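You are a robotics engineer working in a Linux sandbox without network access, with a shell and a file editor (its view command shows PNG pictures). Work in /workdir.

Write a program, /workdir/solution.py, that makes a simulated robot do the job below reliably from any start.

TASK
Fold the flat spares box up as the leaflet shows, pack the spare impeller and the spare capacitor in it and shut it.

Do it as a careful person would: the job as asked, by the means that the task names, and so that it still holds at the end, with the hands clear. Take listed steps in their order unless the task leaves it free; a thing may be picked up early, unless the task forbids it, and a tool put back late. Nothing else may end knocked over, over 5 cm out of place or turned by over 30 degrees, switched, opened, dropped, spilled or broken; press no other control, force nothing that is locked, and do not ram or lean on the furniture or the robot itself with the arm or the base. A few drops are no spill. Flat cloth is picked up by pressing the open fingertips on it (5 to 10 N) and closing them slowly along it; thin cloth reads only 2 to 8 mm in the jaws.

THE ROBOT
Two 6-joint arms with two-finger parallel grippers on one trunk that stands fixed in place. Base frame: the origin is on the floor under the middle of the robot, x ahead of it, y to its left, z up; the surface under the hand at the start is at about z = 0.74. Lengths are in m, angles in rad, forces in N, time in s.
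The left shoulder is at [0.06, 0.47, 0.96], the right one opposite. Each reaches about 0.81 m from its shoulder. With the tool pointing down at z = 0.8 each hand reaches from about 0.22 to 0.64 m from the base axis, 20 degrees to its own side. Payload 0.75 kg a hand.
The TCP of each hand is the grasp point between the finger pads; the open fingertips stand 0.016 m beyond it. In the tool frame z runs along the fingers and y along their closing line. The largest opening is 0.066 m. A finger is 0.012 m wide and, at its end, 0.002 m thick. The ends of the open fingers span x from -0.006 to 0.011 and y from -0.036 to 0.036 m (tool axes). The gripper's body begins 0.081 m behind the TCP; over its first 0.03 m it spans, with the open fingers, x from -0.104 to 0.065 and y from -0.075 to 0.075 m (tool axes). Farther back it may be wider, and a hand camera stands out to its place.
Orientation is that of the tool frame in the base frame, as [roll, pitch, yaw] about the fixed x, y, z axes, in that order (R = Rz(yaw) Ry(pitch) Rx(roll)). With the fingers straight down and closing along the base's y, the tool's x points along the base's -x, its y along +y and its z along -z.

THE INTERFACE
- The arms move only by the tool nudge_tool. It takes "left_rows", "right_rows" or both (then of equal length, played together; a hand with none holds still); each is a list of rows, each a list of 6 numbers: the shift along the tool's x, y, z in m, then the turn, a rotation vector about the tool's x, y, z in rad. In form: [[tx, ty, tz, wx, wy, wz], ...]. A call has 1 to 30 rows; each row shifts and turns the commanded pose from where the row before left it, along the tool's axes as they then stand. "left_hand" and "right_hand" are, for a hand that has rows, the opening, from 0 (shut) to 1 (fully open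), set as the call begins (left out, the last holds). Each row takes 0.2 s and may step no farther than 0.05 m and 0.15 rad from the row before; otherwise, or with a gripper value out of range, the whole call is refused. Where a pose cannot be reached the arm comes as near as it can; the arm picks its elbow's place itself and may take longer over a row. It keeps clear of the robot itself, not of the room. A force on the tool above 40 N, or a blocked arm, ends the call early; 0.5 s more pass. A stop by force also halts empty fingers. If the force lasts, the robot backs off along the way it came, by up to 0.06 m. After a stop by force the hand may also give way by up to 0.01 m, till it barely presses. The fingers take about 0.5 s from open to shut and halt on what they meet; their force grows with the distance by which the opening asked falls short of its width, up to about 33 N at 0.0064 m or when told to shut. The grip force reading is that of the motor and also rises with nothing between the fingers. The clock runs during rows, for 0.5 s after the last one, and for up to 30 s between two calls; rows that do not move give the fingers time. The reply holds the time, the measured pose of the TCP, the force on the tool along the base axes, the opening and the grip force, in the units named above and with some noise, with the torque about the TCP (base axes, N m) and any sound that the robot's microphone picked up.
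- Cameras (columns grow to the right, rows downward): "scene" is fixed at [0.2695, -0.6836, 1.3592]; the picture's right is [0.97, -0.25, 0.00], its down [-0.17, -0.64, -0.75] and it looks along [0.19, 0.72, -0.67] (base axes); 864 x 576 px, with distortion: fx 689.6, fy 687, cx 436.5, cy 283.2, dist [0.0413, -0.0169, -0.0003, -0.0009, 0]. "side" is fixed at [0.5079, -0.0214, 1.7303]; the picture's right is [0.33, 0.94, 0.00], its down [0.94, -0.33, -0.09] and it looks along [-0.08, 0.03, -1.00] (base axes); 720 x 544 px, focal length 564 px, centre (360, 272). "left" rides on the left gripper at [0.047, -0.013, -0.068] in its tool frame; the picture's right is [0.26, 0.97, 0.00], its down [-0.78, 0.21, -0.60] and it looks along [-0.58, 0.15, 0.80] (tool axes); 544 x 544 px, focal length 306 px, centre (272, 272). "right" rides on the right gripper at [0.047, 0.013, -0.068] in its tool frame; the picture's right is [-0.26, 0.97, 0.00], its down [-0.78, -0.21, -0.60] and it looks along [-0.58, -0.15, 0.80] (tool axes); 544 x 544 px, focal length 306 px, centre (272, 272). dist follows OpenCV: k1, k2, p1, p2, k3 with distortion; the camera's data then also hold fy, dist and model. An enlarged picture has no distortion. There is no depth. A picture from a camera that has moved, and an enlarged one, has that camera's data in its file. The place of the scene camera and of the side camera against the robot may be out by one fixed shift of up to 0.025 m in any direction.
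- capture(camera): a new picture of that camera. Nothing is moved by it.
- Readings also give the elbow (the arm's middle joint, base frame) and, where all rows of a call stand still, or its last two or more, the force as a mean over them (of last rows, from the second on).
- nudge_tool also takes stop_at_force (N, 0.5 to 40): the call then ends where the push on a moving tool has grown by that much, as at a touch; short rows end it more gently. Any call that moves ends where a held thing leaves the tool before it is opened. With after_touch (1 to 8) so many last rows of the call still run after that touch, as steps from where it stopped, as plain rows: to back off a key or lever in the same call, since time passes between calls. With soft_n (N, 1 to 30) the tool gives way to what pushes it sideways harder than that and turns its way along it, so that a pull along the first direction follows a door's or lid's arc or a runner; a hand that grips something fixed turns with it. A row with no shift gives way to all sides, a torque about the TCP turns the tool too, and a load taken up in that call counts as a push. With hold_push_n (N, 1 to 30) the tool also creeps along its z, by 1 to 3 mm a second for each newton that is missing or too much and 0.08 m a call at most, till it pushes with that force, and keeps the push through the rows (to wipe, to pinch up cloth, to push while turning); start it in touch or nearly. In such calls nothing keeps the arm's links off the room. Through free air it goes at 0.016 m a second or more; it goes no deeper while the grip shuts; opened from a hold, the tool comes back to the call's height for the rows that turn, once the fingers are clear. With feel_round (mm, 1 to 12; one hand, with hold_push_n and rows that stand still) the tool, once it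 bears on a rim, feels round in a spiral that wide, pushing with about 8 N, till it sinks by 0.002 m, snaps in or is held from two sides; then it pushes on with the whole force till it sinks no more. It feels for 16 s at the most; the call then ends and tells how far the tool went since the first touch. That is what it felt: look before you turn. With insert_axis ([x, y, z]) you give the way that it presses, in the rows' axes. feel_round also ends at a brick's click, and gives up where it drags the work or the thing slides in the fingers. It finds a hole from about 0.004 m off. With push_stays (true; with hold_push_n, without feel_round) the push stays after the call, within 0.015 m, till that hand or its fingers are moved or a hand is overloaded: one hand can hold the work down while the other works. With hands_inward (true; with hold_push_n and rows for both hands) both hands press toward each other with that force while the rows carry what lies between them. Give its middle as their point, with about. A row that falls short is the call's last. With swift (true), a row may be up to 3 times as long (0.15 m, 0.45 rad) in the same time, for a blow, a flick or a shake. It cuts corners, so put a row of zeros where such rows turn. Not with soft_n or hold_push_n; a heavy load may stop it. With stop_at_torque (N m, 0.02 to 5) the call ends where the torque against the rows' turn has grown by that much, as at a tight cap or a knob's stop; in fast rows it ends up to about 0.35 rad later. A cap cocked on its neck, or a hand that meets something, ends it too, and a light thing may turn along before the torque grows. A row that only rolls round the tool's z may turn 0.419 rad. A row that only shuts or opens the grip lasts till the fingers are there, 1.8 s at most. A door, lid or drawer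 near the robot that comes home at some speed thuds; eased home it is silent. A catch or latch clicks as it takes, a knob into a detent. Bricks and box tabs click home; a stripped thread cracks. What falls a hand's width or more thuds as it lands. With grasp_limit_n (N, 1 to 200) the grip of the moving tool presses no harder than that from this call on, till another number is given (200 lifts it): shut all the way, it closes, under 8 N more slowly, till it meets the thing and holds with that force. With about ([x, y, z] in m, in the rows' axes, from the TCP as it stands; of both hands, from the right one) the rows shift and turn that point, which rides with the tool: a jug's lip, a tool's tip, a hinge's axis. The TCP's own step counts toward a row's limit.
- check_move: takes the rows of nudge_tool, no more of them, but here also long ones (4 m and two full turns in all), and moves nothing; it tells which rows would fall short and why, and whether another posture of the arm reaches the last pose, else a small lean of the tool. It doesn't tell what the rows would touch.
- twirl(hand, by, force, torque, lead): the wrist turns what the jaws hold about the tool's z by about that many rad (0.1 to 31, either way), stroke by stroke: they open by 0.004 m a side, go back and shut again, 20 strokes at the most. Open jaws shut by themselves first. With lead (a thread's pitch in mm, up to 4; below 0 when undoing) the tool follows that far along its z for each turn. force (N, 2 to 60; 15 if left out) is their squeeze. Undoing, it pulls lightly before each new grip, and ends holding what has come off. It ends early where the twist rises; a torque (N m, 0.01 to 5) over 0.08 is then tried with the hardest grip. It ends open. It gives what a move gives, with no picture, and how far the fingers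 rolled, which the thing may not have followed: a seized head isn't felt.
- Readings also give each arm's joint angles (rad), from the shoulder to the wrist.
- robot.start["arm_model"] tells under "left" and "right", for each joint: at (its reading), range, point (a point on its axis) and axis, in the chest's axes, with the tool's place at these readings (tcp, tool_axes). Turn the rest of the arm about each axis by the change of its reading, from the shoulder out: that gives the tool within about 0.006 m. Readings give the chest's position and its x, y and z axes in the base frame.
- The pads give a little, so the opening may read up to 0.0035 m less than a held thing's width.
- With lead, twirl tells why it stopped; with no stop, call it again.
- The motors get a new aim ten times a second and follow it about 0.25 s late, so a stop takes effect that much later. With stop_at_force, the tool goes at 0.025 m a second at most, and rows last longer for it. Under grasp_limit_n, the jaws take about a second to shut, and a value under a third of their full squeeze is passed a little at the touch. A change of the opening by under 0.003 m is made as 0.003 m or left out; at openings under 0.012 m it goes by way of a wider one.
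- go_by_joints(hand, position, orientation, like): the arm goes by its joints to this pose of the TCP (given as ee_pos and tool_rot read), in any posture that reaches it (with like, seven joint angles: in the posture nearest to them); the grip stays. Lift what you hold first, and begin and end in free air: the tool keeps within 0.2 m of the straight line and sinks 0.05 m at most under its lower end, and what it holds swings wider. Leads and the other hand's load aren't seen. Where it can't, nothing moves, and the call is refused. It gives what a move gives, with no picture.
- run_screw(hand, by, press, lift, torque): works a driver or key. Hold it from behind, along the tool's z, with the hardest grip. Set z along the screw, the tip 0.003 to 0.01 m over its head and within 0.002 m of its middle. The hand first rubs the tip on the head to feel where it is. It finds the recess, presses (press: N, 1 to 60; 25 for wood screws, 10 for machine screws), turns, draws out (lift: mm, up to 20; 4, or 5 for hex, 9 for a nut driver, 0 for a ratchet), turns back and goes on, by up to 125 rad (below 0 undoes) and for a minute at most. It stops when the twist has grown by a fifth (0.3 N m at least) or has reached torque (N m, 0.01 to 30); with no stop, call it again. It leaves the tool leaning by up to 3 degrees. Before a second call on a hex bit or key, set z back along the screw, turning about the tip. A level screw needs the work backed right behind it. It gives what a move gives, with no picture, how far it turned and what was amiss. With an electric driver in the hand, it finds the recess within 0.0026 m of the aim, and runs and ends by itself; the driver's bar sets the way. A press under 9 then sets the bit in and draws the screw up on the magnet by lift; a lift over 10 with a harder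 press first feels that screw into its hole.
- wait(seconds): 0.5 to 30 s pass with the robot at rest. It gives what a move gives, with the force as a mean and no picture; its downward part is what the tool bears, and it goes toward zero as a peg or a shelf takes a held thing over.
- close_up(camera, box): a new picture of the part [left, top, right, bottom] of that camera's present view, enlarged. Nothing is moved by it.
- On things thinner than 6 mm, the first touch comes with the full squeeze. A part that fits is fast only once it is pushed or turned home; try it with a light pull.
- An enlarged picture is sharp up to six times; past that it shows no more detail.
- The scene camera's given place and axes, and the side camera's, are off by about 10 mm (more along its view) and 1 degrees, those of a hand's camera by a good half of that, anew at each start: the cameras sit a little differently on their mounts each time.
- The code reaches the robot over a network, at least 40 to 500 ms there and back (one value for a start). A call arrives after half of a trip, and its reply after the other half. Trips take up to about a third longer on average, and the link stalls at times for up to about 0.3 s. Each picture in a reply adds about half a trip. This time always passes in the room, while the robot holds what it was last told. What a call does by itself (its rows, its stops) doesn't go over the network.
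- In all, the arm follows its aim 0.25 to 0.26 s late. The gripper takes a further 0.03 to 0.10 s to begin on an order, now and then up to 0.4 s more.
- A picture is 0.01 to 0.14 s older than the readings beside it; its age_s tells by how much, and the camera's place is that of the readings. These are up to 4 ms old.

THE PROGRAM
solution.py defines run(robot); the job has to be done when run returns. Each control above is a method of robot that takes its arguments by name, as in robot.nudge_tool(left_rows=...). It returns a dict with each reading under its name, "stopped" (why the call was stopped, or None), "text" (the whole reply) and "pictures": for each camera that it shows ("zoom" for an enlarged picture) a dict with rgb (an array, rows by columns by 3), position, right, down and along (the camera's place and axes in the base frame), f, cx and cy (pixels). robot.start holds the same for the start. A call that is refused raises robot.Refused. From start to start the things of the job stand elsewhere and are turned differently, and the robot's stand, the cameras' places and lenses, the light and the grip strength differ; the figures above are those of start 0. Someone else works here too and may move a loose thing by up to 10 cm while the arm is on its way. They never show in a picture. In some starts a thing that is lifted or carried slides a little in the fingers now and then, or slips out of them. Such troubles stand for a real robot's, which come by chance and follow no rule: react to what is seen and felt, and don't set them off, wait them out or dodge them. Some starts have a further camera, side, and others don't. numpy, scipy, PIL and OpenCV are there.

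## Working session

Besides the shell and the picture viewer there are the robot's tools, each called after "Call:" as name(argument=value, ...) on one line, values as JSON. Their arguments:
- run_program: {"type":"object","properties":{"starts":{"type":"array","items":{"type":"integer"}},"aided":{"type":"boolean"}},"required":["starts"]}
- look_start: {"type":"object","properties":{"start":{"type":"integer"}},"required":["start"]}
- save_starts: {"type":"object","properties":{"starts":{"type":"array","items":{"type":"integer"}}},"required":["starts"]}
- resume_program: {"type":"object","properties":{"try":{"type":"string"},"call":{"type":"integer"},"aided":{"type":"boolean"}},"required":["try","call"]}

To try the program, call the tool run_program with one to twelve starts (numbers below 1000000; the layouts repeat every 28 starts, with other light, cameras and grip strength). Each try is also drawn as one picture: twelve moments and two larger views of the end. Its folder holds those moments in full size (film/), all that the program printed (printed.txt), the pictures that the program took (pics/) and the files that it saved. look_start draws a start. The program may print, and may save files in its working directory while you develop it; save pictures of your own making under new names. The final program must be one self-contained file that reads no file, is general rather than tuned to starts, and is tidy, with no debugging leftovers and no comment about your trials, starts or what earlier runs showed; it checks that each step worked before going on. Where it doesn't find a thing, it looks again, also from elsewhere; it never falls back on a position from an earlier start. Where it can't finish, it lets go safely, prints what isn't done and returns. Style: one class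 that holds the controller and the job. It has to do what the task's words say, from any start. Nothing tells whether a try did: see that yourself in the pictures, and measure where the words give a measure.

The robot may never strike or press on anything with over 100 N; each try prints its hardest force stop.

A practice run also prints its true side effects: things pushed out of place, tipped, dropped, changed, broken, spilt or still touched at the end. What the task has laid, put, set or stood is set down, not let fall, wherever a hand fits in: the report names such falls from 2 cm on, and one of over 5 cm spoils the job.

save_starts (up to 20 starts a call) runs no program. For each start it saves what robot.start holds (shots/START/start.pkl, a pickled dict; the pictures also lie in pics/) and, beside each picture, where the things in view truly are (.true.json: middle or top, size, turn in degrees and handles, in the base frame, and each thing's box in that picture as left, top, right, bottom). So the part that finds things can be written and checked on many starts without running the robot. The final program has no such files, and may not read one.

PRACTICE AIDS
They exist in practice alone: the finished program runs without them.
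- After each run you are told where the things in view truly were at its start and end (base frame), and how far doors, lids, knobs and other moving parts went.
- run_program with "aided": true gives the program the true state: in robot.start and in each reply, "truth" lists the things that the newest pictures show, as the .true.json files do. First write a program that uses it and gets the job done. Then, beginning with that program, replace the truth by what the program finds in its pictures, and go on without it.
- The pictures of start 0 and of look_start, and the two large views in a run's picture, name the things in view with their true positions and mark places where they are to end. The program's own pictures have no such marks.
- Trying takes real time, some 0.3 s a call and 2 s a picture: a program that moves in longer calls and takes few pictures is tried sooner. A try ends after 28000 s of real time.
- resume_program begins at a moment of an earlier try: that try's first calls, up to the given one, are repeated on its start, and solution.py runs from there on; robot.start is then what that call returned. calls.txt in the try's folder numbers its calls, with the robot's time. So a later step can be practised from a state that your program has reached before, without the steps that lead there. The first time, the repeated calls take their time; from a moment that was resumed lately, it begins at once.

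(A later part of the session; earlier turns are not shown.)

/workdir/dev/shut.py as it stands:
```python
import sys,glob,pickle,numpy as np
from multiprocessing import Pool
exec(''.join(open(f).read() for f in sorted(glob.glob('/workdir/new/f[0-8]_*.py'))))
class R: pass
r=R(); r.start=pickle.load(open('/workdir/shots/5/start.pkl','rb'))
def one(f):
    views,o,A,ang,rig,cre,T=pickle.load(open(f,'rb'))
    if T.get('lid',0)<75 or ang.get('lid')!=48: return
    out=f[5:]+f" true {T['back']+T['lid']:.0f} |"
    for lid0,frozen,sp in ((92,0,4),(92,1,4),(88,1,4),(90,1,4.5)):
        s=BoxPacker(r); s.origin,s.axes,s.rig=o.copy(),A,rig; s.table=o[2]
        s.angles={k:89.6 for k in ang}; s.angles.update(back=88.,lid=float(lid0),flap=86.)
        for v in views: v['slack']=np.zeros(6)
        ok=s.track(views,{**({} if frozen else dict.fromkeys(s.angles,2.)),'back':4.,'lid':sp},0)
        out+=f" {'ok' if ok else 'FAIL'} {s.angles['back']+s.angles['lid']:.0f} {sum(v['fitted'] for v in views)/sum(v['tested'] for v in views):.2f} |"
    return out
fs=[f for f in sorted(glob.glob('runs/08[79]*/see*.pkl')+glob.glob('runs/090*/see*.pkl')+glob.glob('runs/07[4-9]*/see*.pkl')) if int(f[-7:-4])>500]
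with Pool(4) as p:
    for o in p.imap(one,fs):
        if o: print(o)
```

```bash
cd /workdir/new; cat f0_geometry.py f1_motion.py
```

```text
"""Fold the flat spares box, pack the impeller and the capacitor in it and shut it.

Lengths are in mm, forces in N, joint angles in rad and all other angles in degrees.
The job is laid out in the box frame: its origin lies under the middle of the bottom,
y points to the lid, z up and x away from the robot.
"""
import re
from collections import namedtuple
from contextlib import suppress
from itertools import product

import cv2
import numpy as np
from scipy.spatial.transform import Rotation

HANDS = ('left', 'right')
X, Y, Z = np.eye(3)
MIRROR = np.diag([1., -1., 1.])
TABLE = 740.

# The right arm; the left one is its mirror image.
SHOULDER = np.array([60., -470., 960.])
UPPER_ARM, CRANK, FOREARM, HAND = np.hypot(300, 60), np.arctan2(60, 300), 300., 200.
JOINT_STIFFNESS = np.array([200e3, 285e3, 400e3, 70e3, 300e3, 19e3])
JOINT_RANGE = np.array([[-1.5, -1., .66, -2.9, .3, -2.8], [1.5, 1.19, 2.45, 2.9, 2.1, 2.8]])
# How far the shoulder may tip the arm forward before it nears its end stop.
SHOULDER_LIMIT = 1.2
OPEN = 66.

# A fingertip in the tool frame: its end, its two corners along x and its thickness.
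TIP_Z, TIP_X, TIP_THICKNESS = 16., (-1.5, 8.3), 2.3

# The rig's errors, and their spread: each arm's joint offsets, each camera's turn and shift.
RIG = {'left': slice(0, 12), 'right': slice(12, 24), 'scene': slice(24, 30), 'side': slice(30, 36)}
RIG_SPREAD = np.r_[np.tile(np.repeat([.02, .04, .005, .8], 3), 2), np.tile(np.repeat([.02, 15.], 3), 2)]

# Poses of the right hand, mirrored for the left, that show the rig's errors: place, heading, tilts about x and y.
SURVEY = (340, -140, 250, 90, 0, 15)
CALIBRATION = ((400, 20, 130, 330, 40, 20), (340, 0, 100, 60, -20, -30), (380, -180, 160, 90, 30, 30),
               (360, -180, 130, 180, -30, -20), (320, -180, 160, 120, 40, -10), (420, -40, 100, 210, 30, 20),
               (420, -120, 130, 270, 20, -20), (380, -20, 100, 300, -20, -30))
ASIDE = (330, -340, 230, 90, 0, 0)

# The blank. A panel is (parent, point on its crease, direction away from the crease, outline).
CARD = 2.9
SIDE_X, SIDE_EDGE, EAR_Y, EAR_EDGE, WING_X = 96.5, 144., 73.3, 142.3, 92.1
FRONT_Y, TOP_Y, INNER_Y, INNER_EDGE = -76.7, -123.7, -130.4, -175.6
BACK_Y, LID_Y, FLAP_Y, FLAP_EDGE = 76.5, 123.4, 266.5, 305.
CENTRE_PANELS = {
    'base': (None, None, None, [(SIDE_X, FRONT_Y), (SIDE_X, BACK_Y)]),
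    'front': ('base', (0, FRONT_Y), (0, -1), [(98, TOP_Y), (98, FRONT_Y)]),
    'top': ('front', (0, TOP_Y), (0, -1), [(94, INNER_Y), (94, TOP_Y)]),
    'inner': ('top', (0, INNER_Y), (0, -1), [(91.2, INNER_EDGE), (94, INNER_Y)]),
    'back': ('base', (0, BACK_Y), (0, 1), [(96.7, BACK_Y), (96.7, LID_Y)]),
    'lid': ('back', (0, LID_Y), (0, 1), [(92.8, LID_Y), (92.8, FLAP_Y)]),
    'flap': ('lid', (0, FLAP_Y), (0, 1), [(87.4, FLAP_Y), (76, FLAP_EDGE)])}
PAIRED_PANELS = {
    'side': ('base', (SIDE_X, 0), (1, 0), [(SIDE_X, -EAR_Y), (SIDE_EDGE, -EAR_Y), (SIDE_EDGE, EAR_Y), (SIDE_X, EAR_Y)]),
    'front ear': ('side', (0, -EAR_Y), (0, -1),
                  [(100.4, -133), (132.2, -133), (142.2, -113), (142.2, -EAR_Y), (100.4, -EAR_Y)]),
    'back ear': ('side', (0, EAR_Y), (0, 1),
                 [(100.4, EAR_Y), (142.2, EAR_Y), (142.2, 108.4), (132, 127.6), (100.4, 127.6)]),
    'wing': ('lid', (WING_X, 0), (1, 0),
             [(92.8, 128.6), (99.3, 130.3), (110.5, 140.1), (121.8, 154.9), (131.4, 172), (131.4, 243.7), (92.8, 259.5)]),
    'tab': ('inner', None, None, [(38, -178.5), (69.5, -178.5), (70.6, INNER_EDGE), (37, INNER_EDGE)])}
NEAR, FAR = -1, 1
# The middle and the top of the double front wall, and the width of the lid's wings.
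WALL_Y, WALL_TOP, WING = -73.4, 50., 39.3
# The crease angles to which the front wall and the lid spring back when they have not caught.
FRONT_SPRUNG = {'front': 52., 'top': 54., 'inner': 63.}
LID_SPRUNG = {'back': 51., 'lid': 48., 'flap': 58.}
# The place on the bench for the tray while both hands work on its lid.
LID_WORK = (388, -116)
# The opening of the jaws that straddle the crease between the lid and its flap.
STRADDLE = 44.

# A spare: the heights between which it fills its footprint, the limits of that area, its radius, the height
# of the fingertips that grip it, the least and the most that the jaws then read, and its place along the box's x.
Spare = namedtuple('Spare', 'heights areas radius depth widths slot')
SPARES = {'impeller': Spare((10., 14.), (3200, 7600), 52., 15., (30, 41), 25.),
          'capacitor': Spare((1., 17.), (380, 1500), 24., 6., (16, 44), 57.)}
# The area that is searched for them, its rim, where the floor and the robot's foot may show,
# and the places to look down from, on the right and mirrored.
BENCH, BENCH_RIM = np.array([[200, -680], [840, 680]]), 55
LOOKOUTS = ((520, -330), (400, -450), (380, -60), (620, -220), (560, -520), (320, -260))

# Card against the bench, as a step in the logarithm of red over blue.
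CARD_STEP = 0.36


def unit(vector):
    return np.asarray(vector, float) / np.linalg.norm(vector)


def spin(vector):
    """The rotation matrix of a rotation vector."""
    return Rotation.from_rotvec(vector).as_matrix()


def unspin(rotation):
    return Rotation.from_matrix(rotation).as_rotvec()


def turn(axis, degrees):
    return spin(np.asarray(axis, float) * np.radians(degrees))


def about_y(angle):
    return np.array([[np.cos(angle), 0, np.sin(angle)], [0, 1, 0], [-np.sin(angle), 0, np.cos(angle)]])


def about_z(angle):
    return np.array([[np.cos(angle), -np.sin(angle), 0], [np.sin(angle), np.cos(angle), 0], [0, 0, 1]])


def down(heading, lean=0.):
    """The tool pointing down, its closing line at this heading, its tips leaning toward its own x."""
    closing = about_z(np.radians(heading)) @ X
    return np.column_stack([np.cross(closing, -Z), closing, -Z]) @ about_y(np.radians(lean))


def forward(hand, q):
    """Place and rotation of the tool at these joint angles."""
    forearm = about_z(q[0]) @ about_y(q[1] + q[2])
    rotation = forearm @ about_z(q[3]) @ about_y(q[4]) @ about_z(q[5])
    place = (SHOULDER + about_z(q[0]) @ about_y(q[1] + CRANK) @ Z * UPPER_ARM
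             + forearm @ Z * FOREARM + rotation @ Z * HAND)
    return (MIRROR @ place, MIRROR @ rotation @ MIRROR) if hand == 'left' else (place, rotation)


def farthest_wrist(height):
    """How far out from the shoulder the wrist gets at this height above it."""
    out, _, up = about_y(SHOULDER_LIMIT + CRANK) @ Z * UPPER_ARM
    if height < 2 * up:
        return out + np.sqrt(max(FOREARM ** 2 - (height - up) ** 2, 0)) - .01
    return np.sqrt(max((UPPER_ARM + FOREARM - .01) ** 2 - height ** 2, 0))


def inverse(hand, place, rotation, near=None):
    """Joint angles for a tool pose: with the wrist bent down, or else nearest to the given ones.

    A pose a little beyond the arm's reach is drawn in toward the shoulder.
    """
    if hand == 'left':
        place, rotation = MIRROR @ place, MIRROR @ rotation @ MIRROR
    wrist = place - rotation @ Z * HAND - SHOULDER
    out = min(np.hypot(*wrist[:2]), farthest_wrist(wrist[2]))
    if out == 0 or out < np.hypot(*wrist[:2]) - 30:
        raise RuntimeError(f'the {hand} hand cannot reach far enough')
    pan, slope, reach = np.arctan2(wrist[1], wrist[0]), np.arctan2(out, wrist[2]), np.hypot(out, wrist[2])
    upper = slope - np.arccos((UPPER_ARM ** 2 + reach ** 2 - FOREARM ** 2) / (2 * UPPER_ARM * reach))
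    lower = slope + np.arccos((FOREARM ** 2 + reach ** 2 - UPPER_ARM ** 2) / (2 * FOREARM * reach))
    rest = (about_z(pan) @ about_y(lower)).T @ rotation
    both = [np.array([pan, upper - CRANK, lower - upper + CRANK, np.arctan2(s * rest[1, 2], s * rest[0, 2]),
                      s * np.arccos(np.clip(rest[2, 2], -1, 1)), np.arctan2(s * rest[2, 1], -s * rest[2, 0])])
            for s in (1, -1)]
    if near is None:
        return both[0]
    return min((q + 2 * np.pi * np.round((near - q) / (2 * np.pi)) for q in both), key=lambda q: np.abs(q - near).sum())


def list_panels():
    """All panels, parents first; those that come in pairs are named (kind, NEAR or FAR)."""
    panels = {name: (*crease, np.array(half + [(-x, y) for x, y in half[::-1]], float))
              for name, (*crease, half) in CENTRE_PANELS.items()}
    for side in (NEAR, FAR):
        for kind, (parent, point, away, outline) in PAIRED_PANELS.items():
            flip = np.array([side, 1.])
            panels[kind, side] = ((parent, side) if parent in PAIRED_PANELS else parent,
                                  point and flip * point, away and flip * away, flip * outline)
    return panels


PANELS = list_panels()


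def fold(angles):
    """For each panel the rotation and shift that take it from the flat blank to these crease angles."""
    placed = {}
    for name, (parent, point, away, _) in PANELS.items():
        rotation, shift = placed[parent] if parent else (np.eye(3), np.zeros(3))
        if angles.get(name):
            pivot, bend = np.r_[point, CARD / 2], turn([away[1], -away[0], 0], angles[name])
            rotation, shift = rotation @ bend, shift + rotation @ (pivot - bend @ pivot)
        placed[name] = rotation, shift
    return placed


def sample_edges():
    """Points every 5 mm along the panels' edges, in pairs for the two faces: panel, place, direction."""
    rows = []
    for index, (*_, outline) in enumerate(PANELS.values()):
        for a, b in zip(outline, np.roll(outline, -1, 0)):
            count = int(np.linalg.norm(b - a) / 5)
            rows += [(index, *(a + (b - a) * (k + .5) / count), z, *unit(b - a), 0)
                     for k in range(count) for z in (0, CARD)]
    rows = np.array(rows)
    return rows[:, 0].astype(int), rows[:, 1:4], rows[:, 4:]


EDGE_PANEL, EDGE_POINT, EDGE_DIRECTION = sample_edges()


def edges(angles):
    """The edge samples and their directions at these crease angles."""
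    rotations, shifts = (np.array(part)[EDGE_PANEL] for part in zip(*fold(angles).values()))
    return np.einsum('nij,nj->ni', rotations, EDGE_POINT) + shifts, np.einsum('nij,nj->ni', rotations, EDGE_DIRECTION)


def slabs(angles):
    """The corners of each panel at these crease angles."""
    return [np.array([(x, y, z) for z in (0, CARD) for x, y in PANELS[name][3]]) @ rotation.T + shift
            for name, (rotation, shift) in fold(angles).items()]


def finger_edges(gap):
    """Points on the outlines of the fingers in the tool frame, their directions and points further in."""
    points, directions = [], []
    for side in (1, -1):
        inner, outer = side * gap / 2, side * (gap / 2 + TIP_THICKNESS)
        for start, direction, steps in (((TIP_X[0], inner), (-.347, side * .093, -1), np.linspace(2, 35, 12)),
                                        ((TIP_X[1], outer), (.208, side * .416, -1), np.linspace(2, 35, 12)),
                                        ((TIP_X[1], inner), (-1, 0, 0), np.linspace(1.2, 8.6, 10))):
            points += [np.r_[start, TIP_Z] + step * np.array(direction) for step in steps]
            directions += [unit(direction)] * len(steps)
    points = np.array(points)
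    inside = np.c_[0 * points[:, 0], np.sign(points[:, 1]) * (gap / 2 + 1.75 + (TIP_Z - points[:, 2]) / 4), points[:, 2] - 3]
    return points, np.array(directions), inside


def project(picture, points):
    """Pixels of points that are given in the frame of the picture's camera."""
    depth = np.maximum(points[..., 2], 1.)
    a, b = points[..., 0] / depth, points[..., 1] / depth
    if picture.get('dist') is not None:
        k1, k2, p1, p2, k3 = picture['dist']
        r = np.minimum(a * a + b * b, 1.5)
        gain = 1 + k1 * r + k2 * r ** 2 + k3 * r ** 3
        a, b = a * gain + 2 * p1 * a * b + p2 * (r + 2 * a * a), b * gain + p1 * (r + 2 * b * b) + 2 * p2 * a * b
    return np.stack([picture['cx'] - .5 + picture['f'] * a, picture['cy'] - .5 + picture.get('fy', picture['f']) * b], -1)


def across(picture, points, directions):
    """Unit normals, in the picture, of edges through these points."""
    along = project(picture, points + .1 * directions) - project(picture, points)
    return np.c_[-along[:, 1], along[:, 0]] / (np.linalg.norm(along, axis=1, keepdims=True) + 1e-12)


def sample(image, pixels):
    """Values of a one-channel image between its pixels; 0 outside it."""
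    flat = pixels.reshape(-1, 2).astype('f4')
    grid = np.vstack([flat, np.zeros((-len(flat) % 1024 + 1024, 2), 'f4')]).reshape(-1, 1024, 2)
    return cv2.remap(image, grid, None, cv2.INTER_LINEAR).ravel()[:len(flat)].reshape(pixels.shape[:-1])


def falling_edges(image, pixels, normals, width):
    """Where the image falls most steeply along each normal, within so many pixels, and by how much."""
    steps = np.arange(-width - 1, width + 1.1, .5)
    values = sample(image, pixels[:, None] + steps[:, None] * normals[:, None])
    fall, steps = values[:, :-4] - values[:, 4:], steps[2:-2]
    best = np.argmax(fall * np.exp(-.3 * (steps / width) ** 2), 1)
    peak = fall[np.arange(len(best)), best]
    weight = np.clip(fall - .6 * peak[:, None], 0, None) * (np.abs(steps - steps[best, None]) < 2)
    return pixels + normals * ((weight * steps).sum(1) / (weight.sum(1) + 1e-9))[:, None], peak


def silhouette(picture, bodies):
    """A mask of convex bodies whose corners are given in the camera's frame."""
    mask, nearest = np.zeros(picture['rgb'].shape[:2], 'u1'), 15.
    for corners in bodies:
        ahead, behind = corners[corners[:, 2] >= nearest], corners[corners[:, 2] < nearest]
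        if len(ahead):
            part = (ahead[:, None, 2:] - nearest) / (ahead[:, None, 2:] - behind[:, 2:])
            cut = (ahead[:, None] + (behind - ahead[:, None]) * part).reshape(-1, 3)
            pixels = np.clip(project(picture, np.vstack([ahead, cut])), -1e5, 1e5)
            cv2.fillConvexPoly(mask, cv2.convexHull(np.round(pixels * 16).astype('i4')), 1, shift=4)
    return mask.astype('f4')


class BoxPacker:
    """Calibrates the arms on the blank, tracks the box in the cameras and does the job."""

    def __init__(self, robot):
        self.robot, self.reply = robot, robot.start
        self.cameras = [name for name in RIG if name in HANDS or name in robot.start['pictures']]
        self.rig, self.rig_weight = np.zeros(36), np.diag(RIG_SPREAD ** -2)
        # The box frame is left-handed when the lid lies on the right, so that one plan serves both ways.
        self.origin, self.axes, self.angles, self.table = np.array([420., -60., TABLE]), np.eye(3), {}, TABLE
        self.front, self.rear, self.handed = 'right', 'left', np.eye(3)
        self.tip = {hand: self.fingertip() for hand in HANDS}
        self.joints, self.command, self.trailing, self.force = {}, {}, {}, {}
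        self.asked, self.last_seen, self.laid, self.sounds = {hand: OPEN for hand in HANDS}, {}, set(), ''

    # ------------------------------------------------------------------ moving

    def call(self, control, **arguments):
        reply = getattr(self.robot, control)(**arguments)
        if 'left_ee_pos' in reply:
            self.reply = reply
            self.sounds += ' '.join(re.findall(r'heard:(.*)', reply['text']))
        return reply

    def gap(self, hand):
        return self.reply[hand + '_finger_gap'] * 1000

    def push(self, hand):
        """The force on the tool, in the box frame."""
        return self.axes.T @ self.reply[hand + '_force']

    def reading(self, hand):
        """The pose of the tool as the robot reads it."""
        return (np.array(self.reply[hand + '_ee_pos']) * 1000,
                Rotation.from_euler('xyz', self.reply[hand + '_tool_rot']).as_matrix())

    def read_joints(self, hand):
        return inverse(hand, *self.reading(hand), np.delete(self.reply[hand + '_joint angles'], 2))

    @staticmethod
    def fingertip(y=0., x=sum(TIP_X) / 2):
        """A point at the end of the fingers, in the tool frame."""
        return np.array([x, y, TIP_Z])

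    def pose(self, hand, q):
        """The true place of the hand's working tip and the rotation of its tool, in the box frame."""
        place, rotation = forward(hand, q + self.rig[RIG[hand]][:6])
        rotation = self.axes.T @ rotation @ self.handed
        return self.axes.T @ (place - self.origin) + rotation @ self.tip[hand], rotation

    def aim(self, hand):
        return self.pose(hand, self.joints[hand])

    def place(self, hand):
        """Where the working tip has got to."""
        return self.pose(hand, self.read_joints(hand))[0]

    def solve(self, hand, place, rotation, near=None):
        """The joint readings at which the working tip truly has this pose."""
        offsets = self.rig[RIG[hand]][:6]
        return inverse(hand, self.origin + self.axes @ (place - rotation @ self.tip[hand]),
                       self.axes @ rotation @ self.handed, None if near is None else near + offsets) - offsets

    def reaches(self, hand, place, rotation):
        """Whether the arm gets to this pose with its joints well inside their ranges."""
        try:
            q = self.solve(hand, place, rotation)
        except RuntimeError:
            return False
        return (JOINT_RANGE[0] < q).all() and (q < JOINT_RANGE[1]).all()

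    def from_bench(self, place, rotation):
        """A pose in the robot's base frame, in the box frame."""
        return self.axes.T @ (place - self.origin), self.axes.T @ rotation @ self.handed

    def restart(self, hand):
        """Set the robot's command to where the arm stands, backing off first if that is too near the robot's body."""
        for _ in range(4):
            q = self.read_joints(hand)
            place, rotation = forward(hand, q)
            try:
                self.call('go_by_joints', hand=hand, position=(place / 1000).tolist(), like=np.insert(q, 2, 0).tolist(),
                          orientation=Rotation.from_matrix(rotation).as_euler('xyz').tolist())
            except self.robot.Refused:
                self.call('nudge_tool', **{hand + '_rows': [[*(rotation.T @ (.008, 0, .012)), 0, 0, 0]]})
                continue
            self.joints[hand], self.command[hand] = q, (place, rotation)
            self.trailing[hand], self.force[hand] = np.zeros(6), np.zeros(3)
            return
        raise RuntimeError(f'the {hand} arm is stuck')

    def lead(self, hand, q, force):
        """The pose to command so that the soft arm comes to q and pushes with this force."""
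        self.trailing[hand] = np.clip(self.trailing[hand] + (q - self.joints[hand]) / .002, -1, 1)
        self.joints[hand], self.force[hand] = q, force
        place, rotation = forward('right', q)
        outward = about_z(q[0]) @ X
        wrist = (place - rotation @ Z * HAND - SHOULDER) @ outward / 1000
        overhang = rotation @ Z @ outward * HAND / 1000
        sag = np.array([0, 55 * wrist + 20 * overhang - 2.5, 5.3, -1.5, 1, 0]) / 1000
        friction = np.array([3, 4.5 + 35 * wrist, 9.3, 2.5, 6.2, 3.2]) / 1000
        levers = (np.array([forward(hand, q + step)[0] for step in np.eye(6) * 1e-5]) - forward(hand, q)[0]) / 1e-5
        return forward(hand, q + self.trailing[hand] * friction - sag + levers @ self.axes @ force / JOINT_STIFFNESS)

    def rows_along(self, paths):
        """The rows that take the hands along their paths, and for each row the step that it belongs to."""
        rows, owners = {hand: [] for hand in paths}, []
        for index, steps in enumerate(zip(*paths.values())):
            shifts = {}
            for hand, (q, force) in zip(paths, steps):
                (place, rotation), goal = self.command[hand], self.lead(hand, q, force)
                shifts[hand] = rotation.T @ (goal[0] - place) / 1000, unspin(rotation.T @ goal[1])
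                self.command[hand] = goal
            parts = 1 + int(max(max(np.linalg.norm(v) / .049, np.linalg.norm(w) / .148) for v, w in shifts.values()))
            owners += [index] * parts
            for hand, (v, w) in shifts.items():
                rows[hand] += [(np.r_[spin(w * k / parts).T @ v, w] / parts).tolist() for k in range(parts)]
        return rows, owners

    def follow(self, paths, gaps, **options):
        """Run equally long paths of (joint angles, force). Returns whether they ran to their end.

        Card that slides out from between open fingers stops the robot as a lost load would; the paths then go on.
        """
        rows, owners = self.rows_along(paths)
        self.asked.update(gaps)
        openings = {hand + '_hand': gap / OPEN for hand, gap in gaps.items()}
        for first in range(0, len(owners), 30):
            reply = self.call('nudge_tool', **{hand + '_rows': r[first:first + 30] for hand, r in rows.items()}, **openings, **options)
            if reply['stopped'] or 'out of reach' in reply['text']:
                for hand in HANDS:
                    self.restart(hand)
                lost = re.search(r'row (\d+) \((\w+) hand\): the held thing left', reply['stopped'] or '')
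                if not lost or self.asked[lost[2]] == 0:
                    return False
                done = owners[min(first + int(lost[1]), len(owners) - 1)]
                return self.follow({hand: path[done:] for hand, path in paths.items()}, gaps, **options)
        return True

    def move(self, goals, gaps=None, step=25., stay=0, **options):
        """Move working tips in straight lines through their goals, each (place, rotation, force).

        What is None or left out of a goal is kept. The force is what the tip exerts on top of holding its place.
        """
        count = max(map(len, goals.values()))
        now = {hand: (*self.aim(hand), self.force[hand]) for hand in goals}
        near, paths = dict(self.joints), {hand: [] for hand in goals}
        for k in range(count):
            ahead = {hand: [old if new is None else np.asarray(new, float)
                            for old, new in zip(now[hand], (*way[min(k, len(way) - 1)], None, None, None))]
                     for hand, way in goals.items()}
            turns = {hand: unspin(now[hand][1].T @ ahead[hand][1]) for hand in goals}
            parts = 1 + int(max(max(np.linalg.norm(ahead[hand][0] - now[hand][0]) / step,
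                                    np.linalg.norm(turns[hand]) / .14) for hand in goals))
            for hand in goals:
                (place, rotation, force), (end, _, end_force) = now[hand], ahead[hand]
                for part in np.arange(1, parts + 1) / parts:
                    near[hand] = self.solve(hand, place + (end - place) * part, rotation @ spin(turns[hand] * part), near[hand])
                    paths[hand].append((near[hand], force + (end_force - force) * part))
            now = ahead
        return self.follow({hand: path + path[-1:] * stay for hand, path in paths.items()}, gaps or {}, **options)

    def go(self, hand, *goals, gap=None, **options):
        """The same for one hand."""
        return self.move({hand: goals or [()]}, None if gap is None else {hand: gap}, **options)

    def swing(self, goals, gaps=None):
        """Go through free air by the joints, to a (place, rotation) for each hand."""
        self.swing_joints({hand: self.solve(hand, np.asarray(place, float), rotation)
                           for hand, (place, rotation) in goals.items()}, gaps)

    def swing_joints(self, ends, gaps=None):
        parts = 1 + int(max(np.max(np.abs(q - self.joints[hand]) / [.08, .08, .1, .14, .14, .14]) for hand, q in ends.items()))
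        paths = {hand: [(step, np.zeros(3)) for step in np.linspace(self.joints[hand], q, parts + 1)[1:]]
                 for hand, q in ends.items()}
        if not self.follow(paths, gaps or {}):
            raise RuntimeError('an arm was stopped on its way')

    @staticmethod
    def posture(x, y, z, heading, about_x, about_y):
        """Joint angles, the same for either arm, of a pose of the right hand over the bench."""
        return inverse('right', np.array([x, y, TABLE + z]), turn(X, about_x) @ turn(Y, about_y) @ down(heading))
```

```bash
cd /workdir/new; cat f2_sight.py f3_hands.py
```

```text
    # ------------------------------------------------------------------ seeing

    def camera(self, view):
        """The true place and axes (right, down, along) of the camera that took a view."""
        errors, (place, axes) = self.rig[RIG[view['camera']]], view['mount']
        place, axes = place + errors[-3:], spin(errors[-6:-3]) @ axes
        if view['camera'] in HANDS:
            tool, rotation = forward(view['camera'], view['joints'] + errors[:6])
            place, axes = tool + rotation @ place, rotation @ axes
        return place + view['slack'][3:], spin(view['slack'][:3]) @ axes

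    def to_camera(self, view):
        """The rotation and shift from the box frame to the camera's."""
        place, axes = self.camera(view)
        return axes.T @ self.axes, axes.T @ (self.origin - place)

    def as_view(self, camera, picture):
        """A picture with its camera's given mount, on the tool or in the room."""
        u, _, v = np.linalg.svd(np.column_stack([picture['right'], picture['down'], picture['along']]))
        view = dict(picture, camera=camera, slack=np.zeros(6), mount=(np.array(picture['position']) * 1000, u @ v))
        if camera in HANDS:
            place, rotation = self.reading(camera)
            view.update(joints=self.read_joints(camera), mount=(rotation.T @ (view['mount'][0] - place), rotation.T @ u @ v))
        return view

    def capture(self, camera):
        return self.as_view(camera, self.call('capture', camera=camera)['pictures'][camera])

    def view(self, camera, whole=False):
        """A new view of the box; a fixed camera zooms in on it."""
        if camera in HANDS or whole:
            return self.with_maps(self.capture(camera))
        first = self.as_view(camera, self.robot.start['pictures'][camera])
        rotation, shift = self.to_camera(first)
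        pixels = project(first, np.vstack(slabs(self.angles)) @ rotation.T + shift)
        margin, size = 40 * first['f'] / shift[2], first['rgb'].shape[1::-1]
        window = np.r_[np.clip(pixels.min(0) - margin, 0, np.subtract(size, 40)), np.clip(pixels.max(0) + margin, 40, size)]
        picture = self.call('close_up', camera=camera, box=window.astype(int).tolist())['pictures']['zoom']
        return self.with_maps(self.as_view(camera, picture))

    def with_maps(self, view):
        """Add a view's brightness and warmth, and masks of what is light enough to judge and of what cannot be the robot."""
        rgb = cv2.GaussianBlur(view['rgb'].astype('f4'), (0, 0), .8)
        view['light'], view['warmth'] = rgb.mean(2), np.log((rgb[..., 0] + 8) / (rgb[..., 2] + 8))
        inside = self.box_mask(view) > 0
        inside |= inside.sum() < 500
        card = view['warmth'] > np.percentile(view['warmth'][inside], 85) - CARD_STEP / 2
        for name, share in (('usable', .45), ('plain', .7)):
            lit = card | (view['light'] > share * np.percentile(view['light'][card & inside], 60))
            lit = cv2.morphologyEx(lit.astype('f4'), cv2.MORPH_CLOSE, np.ones((13, 13), 'u1'))
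            view[name] = cv2.erode(lit, np.ones((5, 5), 'u1'), borderValue=0)
        return view

    def box_mask(self, view):
        rotation, shift = self.to_camera(view)
        return silhouette(view, [corners @ rotation.T + shift for corners in slabs(self.angles)])

    def outline(self, view):
        """The edge samples that should show against the bench: index, pixel, outward normal, pixels per mm."""
        rotation, shift = self.to_camera(view)
        points, directions = edges(self.angles)
        points, directions = points @ rotation.T + shift, directions @ rotation.T
        mask, pixels, normals = self.box_mask(view), project(view, points), across(view, points, directions)
        contrast = sample(mask, pixels - 1.3 * normals) - sample(mask, pixels + 1.3 * normals)
        normals *= np.sign(contrast)[:, None]
        scale = view['f'] / np.maximum(points[:, 2], 25)
        seen = (np.abs(contrast) > .55) & (points[:, 2] > 25) & (sample(1 - mask, pixels + normals * 2) > .5)
        seen &= np.abs((directions * points).sum(1)) < .95 * np.linalg.norm(points, axis=1)
        for distance in (3, 6):
            seen &= sample(mask, pixels + normals * scale[:, None] * distance) < .5
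        lower_is_outer = ((pixels[::2] - pixels[1::2]) * (normals[::2] + normals[1::2])).sum(1) > 0
        both = seen[::2] & seen[1::2]
        seen[::2] &= ~both | lower_is_outer
        seen[1::2] &= ~both | ~lower_is_outer
        index = np.flatnonzero(seen)
        return index, pixels[index], normals[index], scale[index]

    @staticmethod
    def contrast(view, inner, outer):
        """How well pairs of pixels look like card and bench, from -0.3 for no step to 0.7."""
        step = np.clip((sample(view['warmth'], inner) - sample(view['warmth'], outer)) / CARD_STEP, 0, 1)
        return (step - .3) * sample(view['usable'], inner) * sample(view['usable'], outer)

    def search(self, views, reach, sweep, pitch):
        """Slide the box up to reach and turn it up to sweep, to where its outline fits the views best."""
        steps = np.arange(-(reach // pitch), reach // pitch + 1) * pitch
        shifts = np.stack(np.meshgrid(steps, steps, [0.]), -1).reshape(-1, 1, 3)
        yaws = np.linspace(-sweep, sweep, 2 * int(2.6 * sweep / pitch) + 1)
        middle, scores = edges(self.angles)[0].mean(0) * (X + Y), np.zeros((len(yaws), len(shifts)))
        for view in views:
            index, _, normals, _ = (part[::2 if pitch < 6 else 3] for part in self.outline(view))
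            rotation, shift = self.to_camera(view)
            points = edges(self.angles)[0][index] - middle
            outward = np.c_[normals, 0 * index] @ rotation * max(.8 * pitch, 2.)
            places = ((middle + shifts) @ rotation.T + shift).astype('f4')
            for k, yaw in enumerate(yaws):
                inner, outer = (project(view, ((points + side * outward) @ (rotation @ turn(Z, yaw)).T).astype('f4') + places)
                                for side in (-1, 1))
                scores[k] += self.contrast(view, inner, outer).sum(1)
        scores -= (shifts[:, 0] ** 2).sum(1) / reach ** 2 + (yaws[:, None] / sweep) ** 2
        k, j = np.unravel_index(scores.argmax(), scores.shape)
        self.origin = self.origin + self.axes @ (middle + shifts[j, 0] - turn(Z, yaws[k]) @ middle)
        self.axes = self.axes @ turn(Z, yaws[k])

    def search_angle(self, views, name, spread):
        """Set one crease to the angle, near the expected one, at which the outline fits best."""
        expected, scores = self.angles.get(name, 0.), {}
        for change in np.linspace(-2.5 * spread, 2.5 * spread, 2 * int(2.5 * spread / 3) + 1):
            self.angles[name] = expected + change
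            scores[expected + change] = -(change / spread) ** 2
            for view in views:
                _, pixels, normals, scale = self.outline(view)
                step = normals * scale[:, None] * 1.5
                scores[expected + change] += self.contrast(view, pixels - step, pixels + step).sum()
        self.angles[name] = max(scores, key=scores.get)

    def match(self, view, width):
        """The outline's samples that have an edge of card near by: index, that edge's pixel, normal."""
        index, pixels, normals, _ = self.outline(view)
        usable = sample(view['usable'], pixels[:, None] + np.linspace(-width - 1, width + 1, 7)[:, None] * normals[:, None])
        usable = usable.min(1, initial=1) > .5
        targets, fall = falling_edges(view['warmth'], pixels, normals, width)
        found = usable & (fall > .16 * CARD_STEP)
        view['tested'] = (found | usable & (sample(view['plain'], pixels) > .5)).sum()
        return index[found], targets[found], normals[found]

    def camera_motions(self, view):
        """How the view's camera turns and shifts with each error of the rig."""
        motions, (place, axes) = np.zeros((36, 6)), self.camera(view)
        for k in range(36)[RIG[view['camera']]]:
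            self.rig[k] += 1e-5
            moved, turned = self.camera(view)
            self.rig[k] -= 1e-5
            motions[k] = np.r_[unspin(turned @ axes.T), moved - place] / 1e-5
        return motions

    def fit(self, views, spread, creases=None, slack=(.003, .7), widths=(10, 6, 4, 2.5), learn=False):
        """Fit the box's pose and the given creases, and with learn the rig too, to the edges in the views.

        spread holds the expected errors of tilt, yaw (rad), place and height; creases those of their angles;
        slack those of each single view. Returns the standard errors of the pose and of the creases.
        """
        creases = creases or {}
        origin, axes, angles, rig = self.origin, self.axes, dict(self.angles), self.rig.copy()
        first_rig = 6 + len(creases)
        first_slack = first_rig + 36
        prior = np.diag(np.r_[np.repeat(spread, [2, 1, 2, 1]), list(creases.values()), np.full(36, 1e-9),
                              np.tile(np.repeat(slack, 3), len(views))] ** -2.)
        if learn:
            prior[first_rig:first_slack, first_rig:first_slack] = self.rig_weight
        change = np.r_[np.zeros(first_slack), np.ravel([view['slack'] for view in views])]
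        for width in widths:
            matches = [self.match(view, width) for view in views]
            for _ in range(2):
                weight, pull = prior.copy(), prior @ change
                points = edges(self.angles)[0]
                bends = [(edges({**self.angles, name: self.angles.get(name, 0) + .01})[0] - points) / .01 for name in creases]
                for k, (view, (index, targets, normals)) in enumerate(zip(views, matches)):
                    place, camera_axes = self.camera(view)
                    levers = points[index] @ self.axes.T
                    rays = levers + self.origin - place
                    misses = [((project(view, (rays + step) @ camera_axes) - targets) * normals).sum(1)
                              for step in (0, .01 * X, .01 * Y, .01 * Z)]
                    miss, slope = misses[0], (np.array(misses[1:]) - misses[0]).T / .01
                    rows = np.zeros((len(index), len(change)))
                    rows[:, :6] = np.c_[np.cross(levers, slope), slope]
                    for j, bend in enumerate(bends):
                        rows[:, 6 + j] = (bend[index] @ self.axes.T * slope).sum(1)
                    by_camera = -np.c_[np.cross(rays, slope), slope]
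                    rows[:, first_slack + 6 * k:][:, :6] = by_camera
                    if learn:
                        rows[:, first_rig:first_slack] = by_camera @ self.camera_motions(view).T
                    trust = 1 / (1 + (4 * miss / width) ** 2) / (width / 2) ** 2
                    weight += rows.T @ (rows * trust[:, None])
                    pull += rows.T @ (trust * miss)
                    view['fitted'] = (np.abs(miss) < 1.5).sum()
                change -= np.linalg.solve(weight, pull)
                self.axes, self.origin = spin(change[:3]) @ axes, origin + change[3:6]
                self.angles.update({name: angles.get(name, 0) + bend for name, bend in zip(creases, change[6:])})
                self.rig = rig + change[first_rig:first_slack]
                for view, own in zip(views, change[first_slack:].reshape(-1, 6)):
                    view['slack'] = own.copy()
        errors = np.linalg.inv(weight)
        if learn:
            self.rig_weight = np.linalg.inv(errors[first_rig:first_slack, first_rig:first_slack])
        return np.sqrt(np.diag(errors))[:first_rig]

    def fit_mount(self, view):
        """The turn and shift of a hand's camera on its mount, from how it sees the open fingers."""
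        shade = -np.log(view['light'] + 25)
        points, directions, inside = finger_edges(self.gap(view['camera']))
        place, axes = view['mount']
        normals = across(view, (points - place) @ axes, directions @ axes)
        normals *= np.sign(((project(view, (points - place) @ axes) - project(view, (inside - place) @ axes)) * normals).sum(1))[:, None]

        def pixels(error):
            return project(view, (points - place - error[3:]) @ spin(error[:3]) @ axes)

        steps = np.arange(-18., 18.1)
        shifts = np.stack(np.meshgrid(steps, steps, steps[::2]), -1).reshape(-1, 1, 3) @ axes.T
        tried, soft = project(view, (points - place - shifts) @ axes), cv2.GaussianBlur(shade, (0, 0), 1.3)
        shown = sample(np.ones_like(shade), tried + 6) * sample(np.ones_like(shade), tried - 6)
        scores = (np.clip(sample(soft, tried - 3 * normals) - sample(soft, tried + 3 * normals), -.2, .5) * shown).sum(1)
        error, prior = np.r_[0, 0, 0, shifts[scores.argmax(), 0]], np.diag(np.repeat([.006, 6.], 3) ** -2.)
        for width in (10, 6, 4, 3):
            targets, fall = falling_edges(shade, pixels(error), normals, width)
            found = (fall > .12) & (sample(np.ones_like(shade), targets + width + 2) * sample(np.ones_like(shade), targets - width - 2) > .9)
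            for _ in range(3):
                misses = [((pixels(error + step) - targets) * normals).sum(1)[found] for step in (np.zeros(6), *np.eye(6) * 1e-5)]
                rows, trust = (np.array(misses[1:]) - misses[0]).T / 1e-5, 1 / (1 + (4 * misses[0] / width) ** 2)
                error = error - np.linalg.solve(rows.T @ (rows * trust[:, None]) + prior, rows.T @ (trust * misses[0]) + prior @ error)
        return error

    def calibrate(self, views, reach):
        """Learn the rig's errors from views of the flat blank, after lining each view up by itself."""
        origin, axes = self.origin, self.axes
        for view in views:
            place, camera_axes = self.camera(view)
            self.search([view], reach, reach / 5, 3.)
            back = axes @ self.axes.T
            view['slack'] = np.r_[unspin(back), origin + back @ (place - self.origin) - place]
            self.origin, self.axes = origin, axes
            self.fit([view], (1e-6,) * 4, slack=(.05, 20.), widths=(14, 10, 7, 5, 3))
        good = [view for view in views if view['fitted'] > max(35, .7 * view['tested'])]
        if any(sum(view['camera'] == hand for view in good) < 3 for hand in HANDS):
            return False
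        self.fit(good, (1e-4, .2, 50., 2.), widths=(4, 4, 3, 2.5), learn=True)
        return self.fits(good) and max(np.linalg.norm(view['slack'][3:]) for view in good) < 3

    @staticmethod
    def fits(views):
        return sum(view['fitted'] for view in views) > max(50, .7 * sum(view['tested'] for view in views))

    def survey(self):
        """Views from all cameras, with the hands high over the bench."""
        self.swing_joints({hand: self.posture(*SURVEY) for hand in HANDS}, {hand: OPEN for hand in HANDS})
        return [self.view(camera, whole=True) for camera in self.cameras]

    def tour(self):
        """Views from the calibration poses of both hands, which also show how their cameras are mounted."""
        views = []
        for hand, other in (HANDS, HANDS[::-1]):
            self.swing_joints({hand: self.posture(*SURVEY), other: self.posture(*ASIDE)})
            for pose in CALIBRATION:
                self.swing_joints({hand: self.posture(*pose)})
                views.append(self.view(hand))
            self.rig[RIG[hand]][6:] = np.median([self.fit_mount(view) for view in views[-5:]], 0)
            self.swing_joints({hand: self.posture(*ASIDE)})
        self.swing_joints({hand: self.posture(*ASIDE) for hand in HANDS})
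        return views + [self.view(camera) for camera in self.cameras if camera not in HANDS]

    def calibrate_either_way(self, views):
        """The blank's outline is much the same end for end, so try it as it was found and then turned round."""
        rig, origin, axes = self.rig, self.origin, self.axes
        for angle in (0, 180):
            self.rig, self.rig_weight, self.origin, self.axes = rig.copy(), np.diag(RIG_SPREAD ** -2), origin, axes
            self.expect((Y - turn(Z, angle) @ Y) * (INNER_EDGE + FLAP_EDGE) / 2, angle)
            for view in views:
                view['slack'] = np.zeros(6)
            self.search(views, 54., 15., 9.)
            if self.calibrate(views, 42.):
                return True
        return False

    def find_blank(self):
        """Find the flat blank, learn the rig's errors on it and see which hand stands at which end."""
        for hand in HANDS:
            self.restart(hand)
        for attempt in range(4):
            self.rig, self.origin, self.axes = np.zeros(36), np.array([420., -60., TABLE]), np.eye(3)
            views = self.survey()
            self.search(views[2 * (attempt % 2):], 220., 180., 12.)
            if self.calibrate_either_way(views[:2] + self.tour()):
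                break
        else:
            raise RuntimeError('the flat blank was not found')
        self.table = self.origin[2]
        if self.axes[1, 1] < 0:
            self.axes = self.axes @ np.diag([-1., 1., 1.])
            self.front, self.rear, self.handed = 'left', 'right', MIRROR

    def track(self, views, creases, reach):
        """Update the box's pose and the named creases from views, or leave all as it was if they do not fit."""
        before = self.origin, self.axes, dict(self.angles)
        if reach > 30:
            self.search(views, reach, 30., 10.)
        self.search(views, 16., 5., 2.5)
        for name, spread in creases.items():
            if spread > 4:
                self.search_angle(views, name, spread)
        errors = self.fit(views, (.005, .03, 5., 1.), {name: min(spread, 5.) for name, spread in creases.items()})
        if not self.fits(views) or errors[2] > .008 or errors[3:5].max() > 1.3:
            self.origin, self.axes, self.angles = before
            return False
        self.origin[2] = self.table
        self.axes = spin(np.cross(self.axes[:, 2], Z)) @ self.axes
        return True

    def track_either(self, views, creases, otherwise, reach):
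        """Track the box as it is expected and, if other crease angles are given, as those; keep the better fit."""
        start, fits = (self.origin, self.axes, self.angles), []
        for angles in ({}, otherwise) if otherwise else ({},):
            self.origin, self.axes, self.angles = *start[:2], {**start[2], **angles}
            for view in views:
                view['slack'] = np.zeros(6)
            if self.track(views, {**creases, **dict.fromkeys(angles, 9.)}, reach):
                fits.append((sum(3 * view['fitted'] - 2 * view['tested'] for view in views), (self.origin, self.axes, self.angles)))
        self.origin, self.axes, self.angles = max(fits, key=lambda fit: fit[0])[1] if fits else start
        return bool(fits)

    def is_busy(self, hand):
        """Whether a hand presses on something or grips it."""
        return np.linalg.norm(self.force[hand]) > 1 or (self.asked[hand] == 0 and self.gap(hand) > .8)

    def step_back_and_look(self):
        """Views from high over the bench; the hands then come back to where they were."""
        joints, gaps = dict(self.joints), dict(self.asked)
        self.move({hand: [(self.aim(hand)[0] * (X + Y) + Z * max(130, self.aim(hand)[0][2]),)] for hand in HANDS})
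        raised, views = dict(self.joints), self.survey()
        self.swing_joints(raised, gaps)
        self.swing_joints(joints)
        return views

    def locate(self, creases=None, otherwise=None):
        """Look for the box where it is expected, then farther off, then, if the hands are free to leave, from above.

        creases names the angles to be measured, each with its expected error; otherwise gives the angles
        at which they stand if the last step failed.
        """
        creases = {**{name: 2. for name, angle in self.angles.items() if angle}, **(creases or {})}
        for whole, reach in ((False, 0), (True, 120.)):
            if self.track_either([self.view(camera, whole) for camera in self.cameras], creases, otherwise, reach):
                return
        if any(map(self.is_busy, HANDS)):
            return
        views = self.step_back_and_look()
        for reach, doubt in ((0, 1), (120., 1), (120., 4)):
            if self.track_either(views, {name: min(doubt * spread, 30) for name, spread in creases.items()}, otherwise, reach):
                return
        raise RuntimeError('the box is not where or as it should be')

    # ------------------------------------------------------------------ small skills

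    def approach(self, goals, gaps=None, creases=None):
        """Bring hands to poses over the box, and aim again after a fresh look."""
        for _ in range(4):
            self.swing(goals, gaps)
            self.locate(creases)
            if all(np.linalg.norm(self.aim(hand)[0] - place) < 15 for hand, (place, _) in goals.items()):
                return
        raise RuntimeError('the box would not keep its place')

    def park(self, hand):
        self.swing({hand: ((-60, 300, 170), down(0, -10)) if hand == self.rear else ((-60, -230, 170), down(180, -10))})

    def rise(self, hand, height=80., gap=None):
        """Take the force off a hand and lift it straight up."""
        place = self.aim(hand)[0]
        for _ in range(3):
            if self.go(hand, (place + 4 * Z, None, (0, 0, 0)), (place + height * Z,), gap=gap):
                return
        raise RuntimeError(f'the {hand} hand is caught')

    def press(self, hand, force):
        """Trim the downward push of a hand that rests on the box."""
        for _ in range(3):
            missing = force - (self.push(hand)[2] - 4)
            if abs(missing) < 3:
                return
            self.go(hand, (None, None, self.force[hand] - Z * np.clip(missing, -8, 9)))

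    def hold_down(self, hand, spot, rotation, force, gap=OPEN, height=CARD, look=True):
        """Pin the box to the bench with both open fingertips."""
        self.tip[hand] = self.fingertip(x=TIP_X[int(rotation[2, 0] < 0)])
        (self.approach if look else self.swing)({hand: ((*spot, max(85, height + 45)), rotation)}, {hand: gap})
        self.go(hand, ((*spot, height + 9), rotation))
        self.go(hand, ((*spot, height), rotation, -7 * Z), step=3)
        self.press(hand, force)

    def way_to(self, x, y, yaw=0.):
        """The shift and turn, in the box frame, that bring the box to this place and yaw on the bench."""
        square = self.axes.T @ self.handed @ turn(Z, yaw)
        return (self.axes.T @ (self.handed @ [x, y, self.table] - self.origin),
                np.degrees(np.arctan2(square[1, 0], square[0, 0])))

    def expect(self, shift, angle):
        """Note that the box has been moved by this much."""
        self.origin, self.axes = self.origin + self.axes @ shift, self.axes @ turn(Z, angle)

    def carry(self, hand, *goal):
        """Slide the box that the hand holds to a place on the bench."""
        (shift, angle), (place, rotation) = self.way_to(*goal), self.aim(hand)
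        if self.go(hand, *[(shift * k + turn(Z, angle * k) @ place, turn(Z, angle * k) @ rotation)
                           for k in np.linspace(0, 1, 5 + int(abs(angle) / 8))[1:]], step=12):
            self.expect(shift, angle)

    def tries(self, name, angle, count):
        """Count the tries at a crease until it is seen to stand beyond this angle."""
        for attempt in range(count):
            if self.angles.get(name, 0.) <= angle:
                yield attempt
        if self.angles.get(name, 0.) <= angle:
            raise RuntimeError(f'the {name if isinstance(name, str) else name[0]} panel would not stay folded')

    def holds_card(self, hand):
        return .8 < self.gap(hand) < 4.5
```

```bash
cd /workdir; sed -i "s/+glob.glob('runs\/07\[4-9\]\*\/see\*.pkl')//" dev/shut.py; timeout 550 python dev/shut.py 2>&1 | tail -70
```

```text
087_start29/see595.pkl true 180 | ok 179 0.98 | ok 179 0.99 | ok 175 0.99 | ok 175 0.99 |
087_start29/see611.pkl true 182 | ok 179 0.98 | ok 179 0.99 | ok 175 0.98 | ok 177 0.99 |
087_start30/see560.pkl true 180 | FAIL 180 0.67 | FAIL 180 0.63 | FAIL 176 0.62 | FAIL 178 0.63 |
087_start30/see564.pkl true 180 | FAIL 180 0.63 | FAIL 180 0.63 | FAIL 176 0.62 | FAIL 178 0.62 |
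087_start30/see572.pkl true 180 | ok 177 0.95 | ok 177 0.98 | ok 177 0.98 | ok 177 0.98 |
087_start30/see588.pkl true 182 | ok 178 0.91 | ok 177 0.91 | ok 177 0.91 | ok 177 0.90 |
087_start31/see808.pkl true 182 | ok 180 0.98 | ok 179 0.96 | ok 178 0.96 | ok 178 0.96 |
087_start33/see599.pkl true 182 | ok 180 0.99 | ok 180 0.99 | ok 178 0.99 | ok 182 0.99 |
087_start34/see603.pkl true 180 | ok 180 0.93 | ok 179 0.91 | ok 175 0.91 | ok 171 0.89 |
087_start34/see619.pkl true 182 | ok 178 0.94 | ok 178 0.94 | ok 178 0.94 | ok 178 0.94 |
087_start35/see541.pkl true 180 | ok 178 0.92 | ok 178 0.93 | ok 176 0.92 | ok 176 0.92 |
087_start35/see557.pkl true 182 | ok 178 0.96 | ok 178 0.97 | ok 177 0.97 | ok 178 0.97 |
087_start36/see611.pkl true 180 | ok 180 0.99 | ok 179 0.99 | ok 177 0.99 | ok 174 0.95 |
087_start36/see627.pkl true 182 | ok 180 0.99 | ok 179 1.00 | ok 178 1.00 | ok 174 0.95 |
087_start38/see570.pkl true 180 | ok 180 0.98 | ok 180 1.00 | ok 177 1.00 | ok 179 1.00 |
087_start38/see587.pkl true 182 | ok 181 0.99 | ok 180 0.95 | ok 176 0.96 | ok 174 0.96 |
089_start41/see563.pkl true 180 | ok 178 0.99 | ok 179 0.99 | ok 177 0.98 | ok 177 0.99 |
089_start41/see579.pkl true 181 | ok 179 0.98 | ok 179 0.97 | ok 178 0.97 | ok 178 0.97 |
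089_start42/see584.pkl true 182 | ok 179 0.70 | FAIL 180 0.70 | ok 177 0.70 | ok 178 0.70 |
089_start44/see576.pkl true 181 | ok 179 0.97 | ok 179 0.99 | ok 178 0.99 | ok 177 0.99 |
089_start45/see612.pkl true 180 | ok 180 0.98 | ok 180 0.98 | ok 178 0.98 | ok 178 0.98 |
089_start45/see628.pkl true 182 | ok 180 0.99 | ok 179 0.98 | ok 178 0.97 | ok 174 0.93 |
089_start47/see599.pkl true 182 | ok 181 0.95 | ok 180 0.96 | ok 177 0.98 | ok 182 0.96 |
089_start56/see565.pkl true 180 | ok 179 0.99 | ok 179 1.00 | ok 177 1.00 | ok 177 1.00 |
089_start56/see581.pkl true 182 | ok 180 0.99 | ok 180 0.98 | ok 177 0.98 | ok 178 0.98 |
089_start59/see548.pkl true 182 | ok 180 0.98 | ok 179 0.99 | ok 175 0.99 | ok 181 0.99 |
089_start59/see564.pkl true 182 | ok 178 0.89 | ok 178 0.88 | ok 177 0.89 | ok 177 0.89 |
089_start60/see637.pkl true 180 | ok 180 0.98 | ok 179 0.98 | ok 176 0.98 | ok 177 0.98 |
089_start60/see653.pkl true 182 | ok 180 0.99 | ok 179 0.98 | ok 177 0.98 | ok 177 0.98 |
089_start65/see564.pkl true 180 | ok 179 0.99 | ok 179 0.98 | ok 176 0.98 | ok 177 0.98 |
089_start65/see580.pkl true 182 | ok 180 0.99 | ok 179 0.98 | ok 177 0.98 | ok 177 0.98 |
090_start45/see558.pkl true 180 | ok 180 0.99 | ok 180 0.99 | ok 178 0.99 | ok 175 0.94 |
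090_start45/see575.pkl true 182 | ok 180 0.99 | ok 179 0.97 | ok 178 0.97 | ok 174 0.93 |
090_start57/see601.pkl true 182 | ok 178 0.96 | ok 181 0.98 | ok 178 0.98 | ok 183 0.98 |
090_start57/see618.pkl true 182 | ok 181 0.97 | ok 180 0.97 | ok 178 0.97 | ok 178 0.97 |
090_start57/see635.pkl true 182 | ok 178 0.97 | ok 180 0.98 | ok 178 0.98 | ok 178 0.98 |
090_start57/see651.pkl true 182 | ok 181 0.96 | ok 181 0.97 | ok 178 0.97 | ok 178 0.97 |
090_start57/see691.pkl true 182 | ok 181 0.96 | ok 181 0.97 | ok 178 0.97 | ok 178 0.97 |
090_start57/see707.pkl true 182 | ok 181 0.98 | ok 181 0.98 | ok 178 0.98 | ok 178 0.98 |
090_start57/see723.pkl true 182 | ok 181 0.96 | ok 181 0.98 | ok 178 0.98 | ok 183 0.98 |
090_start57/see739.pkl true 182 | ok 182 0.96 | ok 181 0.97 | ok 178 0.97 | ok 178 0.97 |
090_start58/see576.pkl true 182 | ok 180 0.98 | ok 179 0.97 | ok 178 0.97 | ok 175 0.91 |
090_start61/see560.pkl true 180 | ok 180 0.98 | ok 179 0.98 | ok 176 0.95 | ok 178 0.98 |
090_start61/see577.pkl true 182 | ok 180 0.97 | ok 179 0.97 | ok 178 0.97 | ok 178 0.97 |
090_start62/see587.pkl true 180 | ok 179 0.97 | ok 180 0.96 | ok 175 0.96 | ok 175 0.96 |
090_start62/see604.pkl true 182 | ok 180 0.99 | ok 178 0.98 | ok 177 0.98 | ok 177 0.98 |
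090_start63/see574.pkl true 182 | ok 179 0.91 | ok 179 0.94 | ok 177 0.91 | ok 177 0.94 |
090_start64/see569.pkl true 180 | ok 180 0.98 | ok 179 0.99 | ok 175 0.98 | ok 177 0.99 |
090_start64/see585.pkl true 181 | ok 180 0.97 | ok 179 0.97 | ok 177 0.97 | ok 175 0.97 |
090_start66/see563.pkl true 180 | ok 179 0.99 | ok 179 1.00 | ok 175 1.00 | ok 175 1.00 |
090_start66/see580.pkl true 182 | ok 180 0.99 | ok 179 0.99 | ok 178 0.99 | ok 178 0.99 |
```

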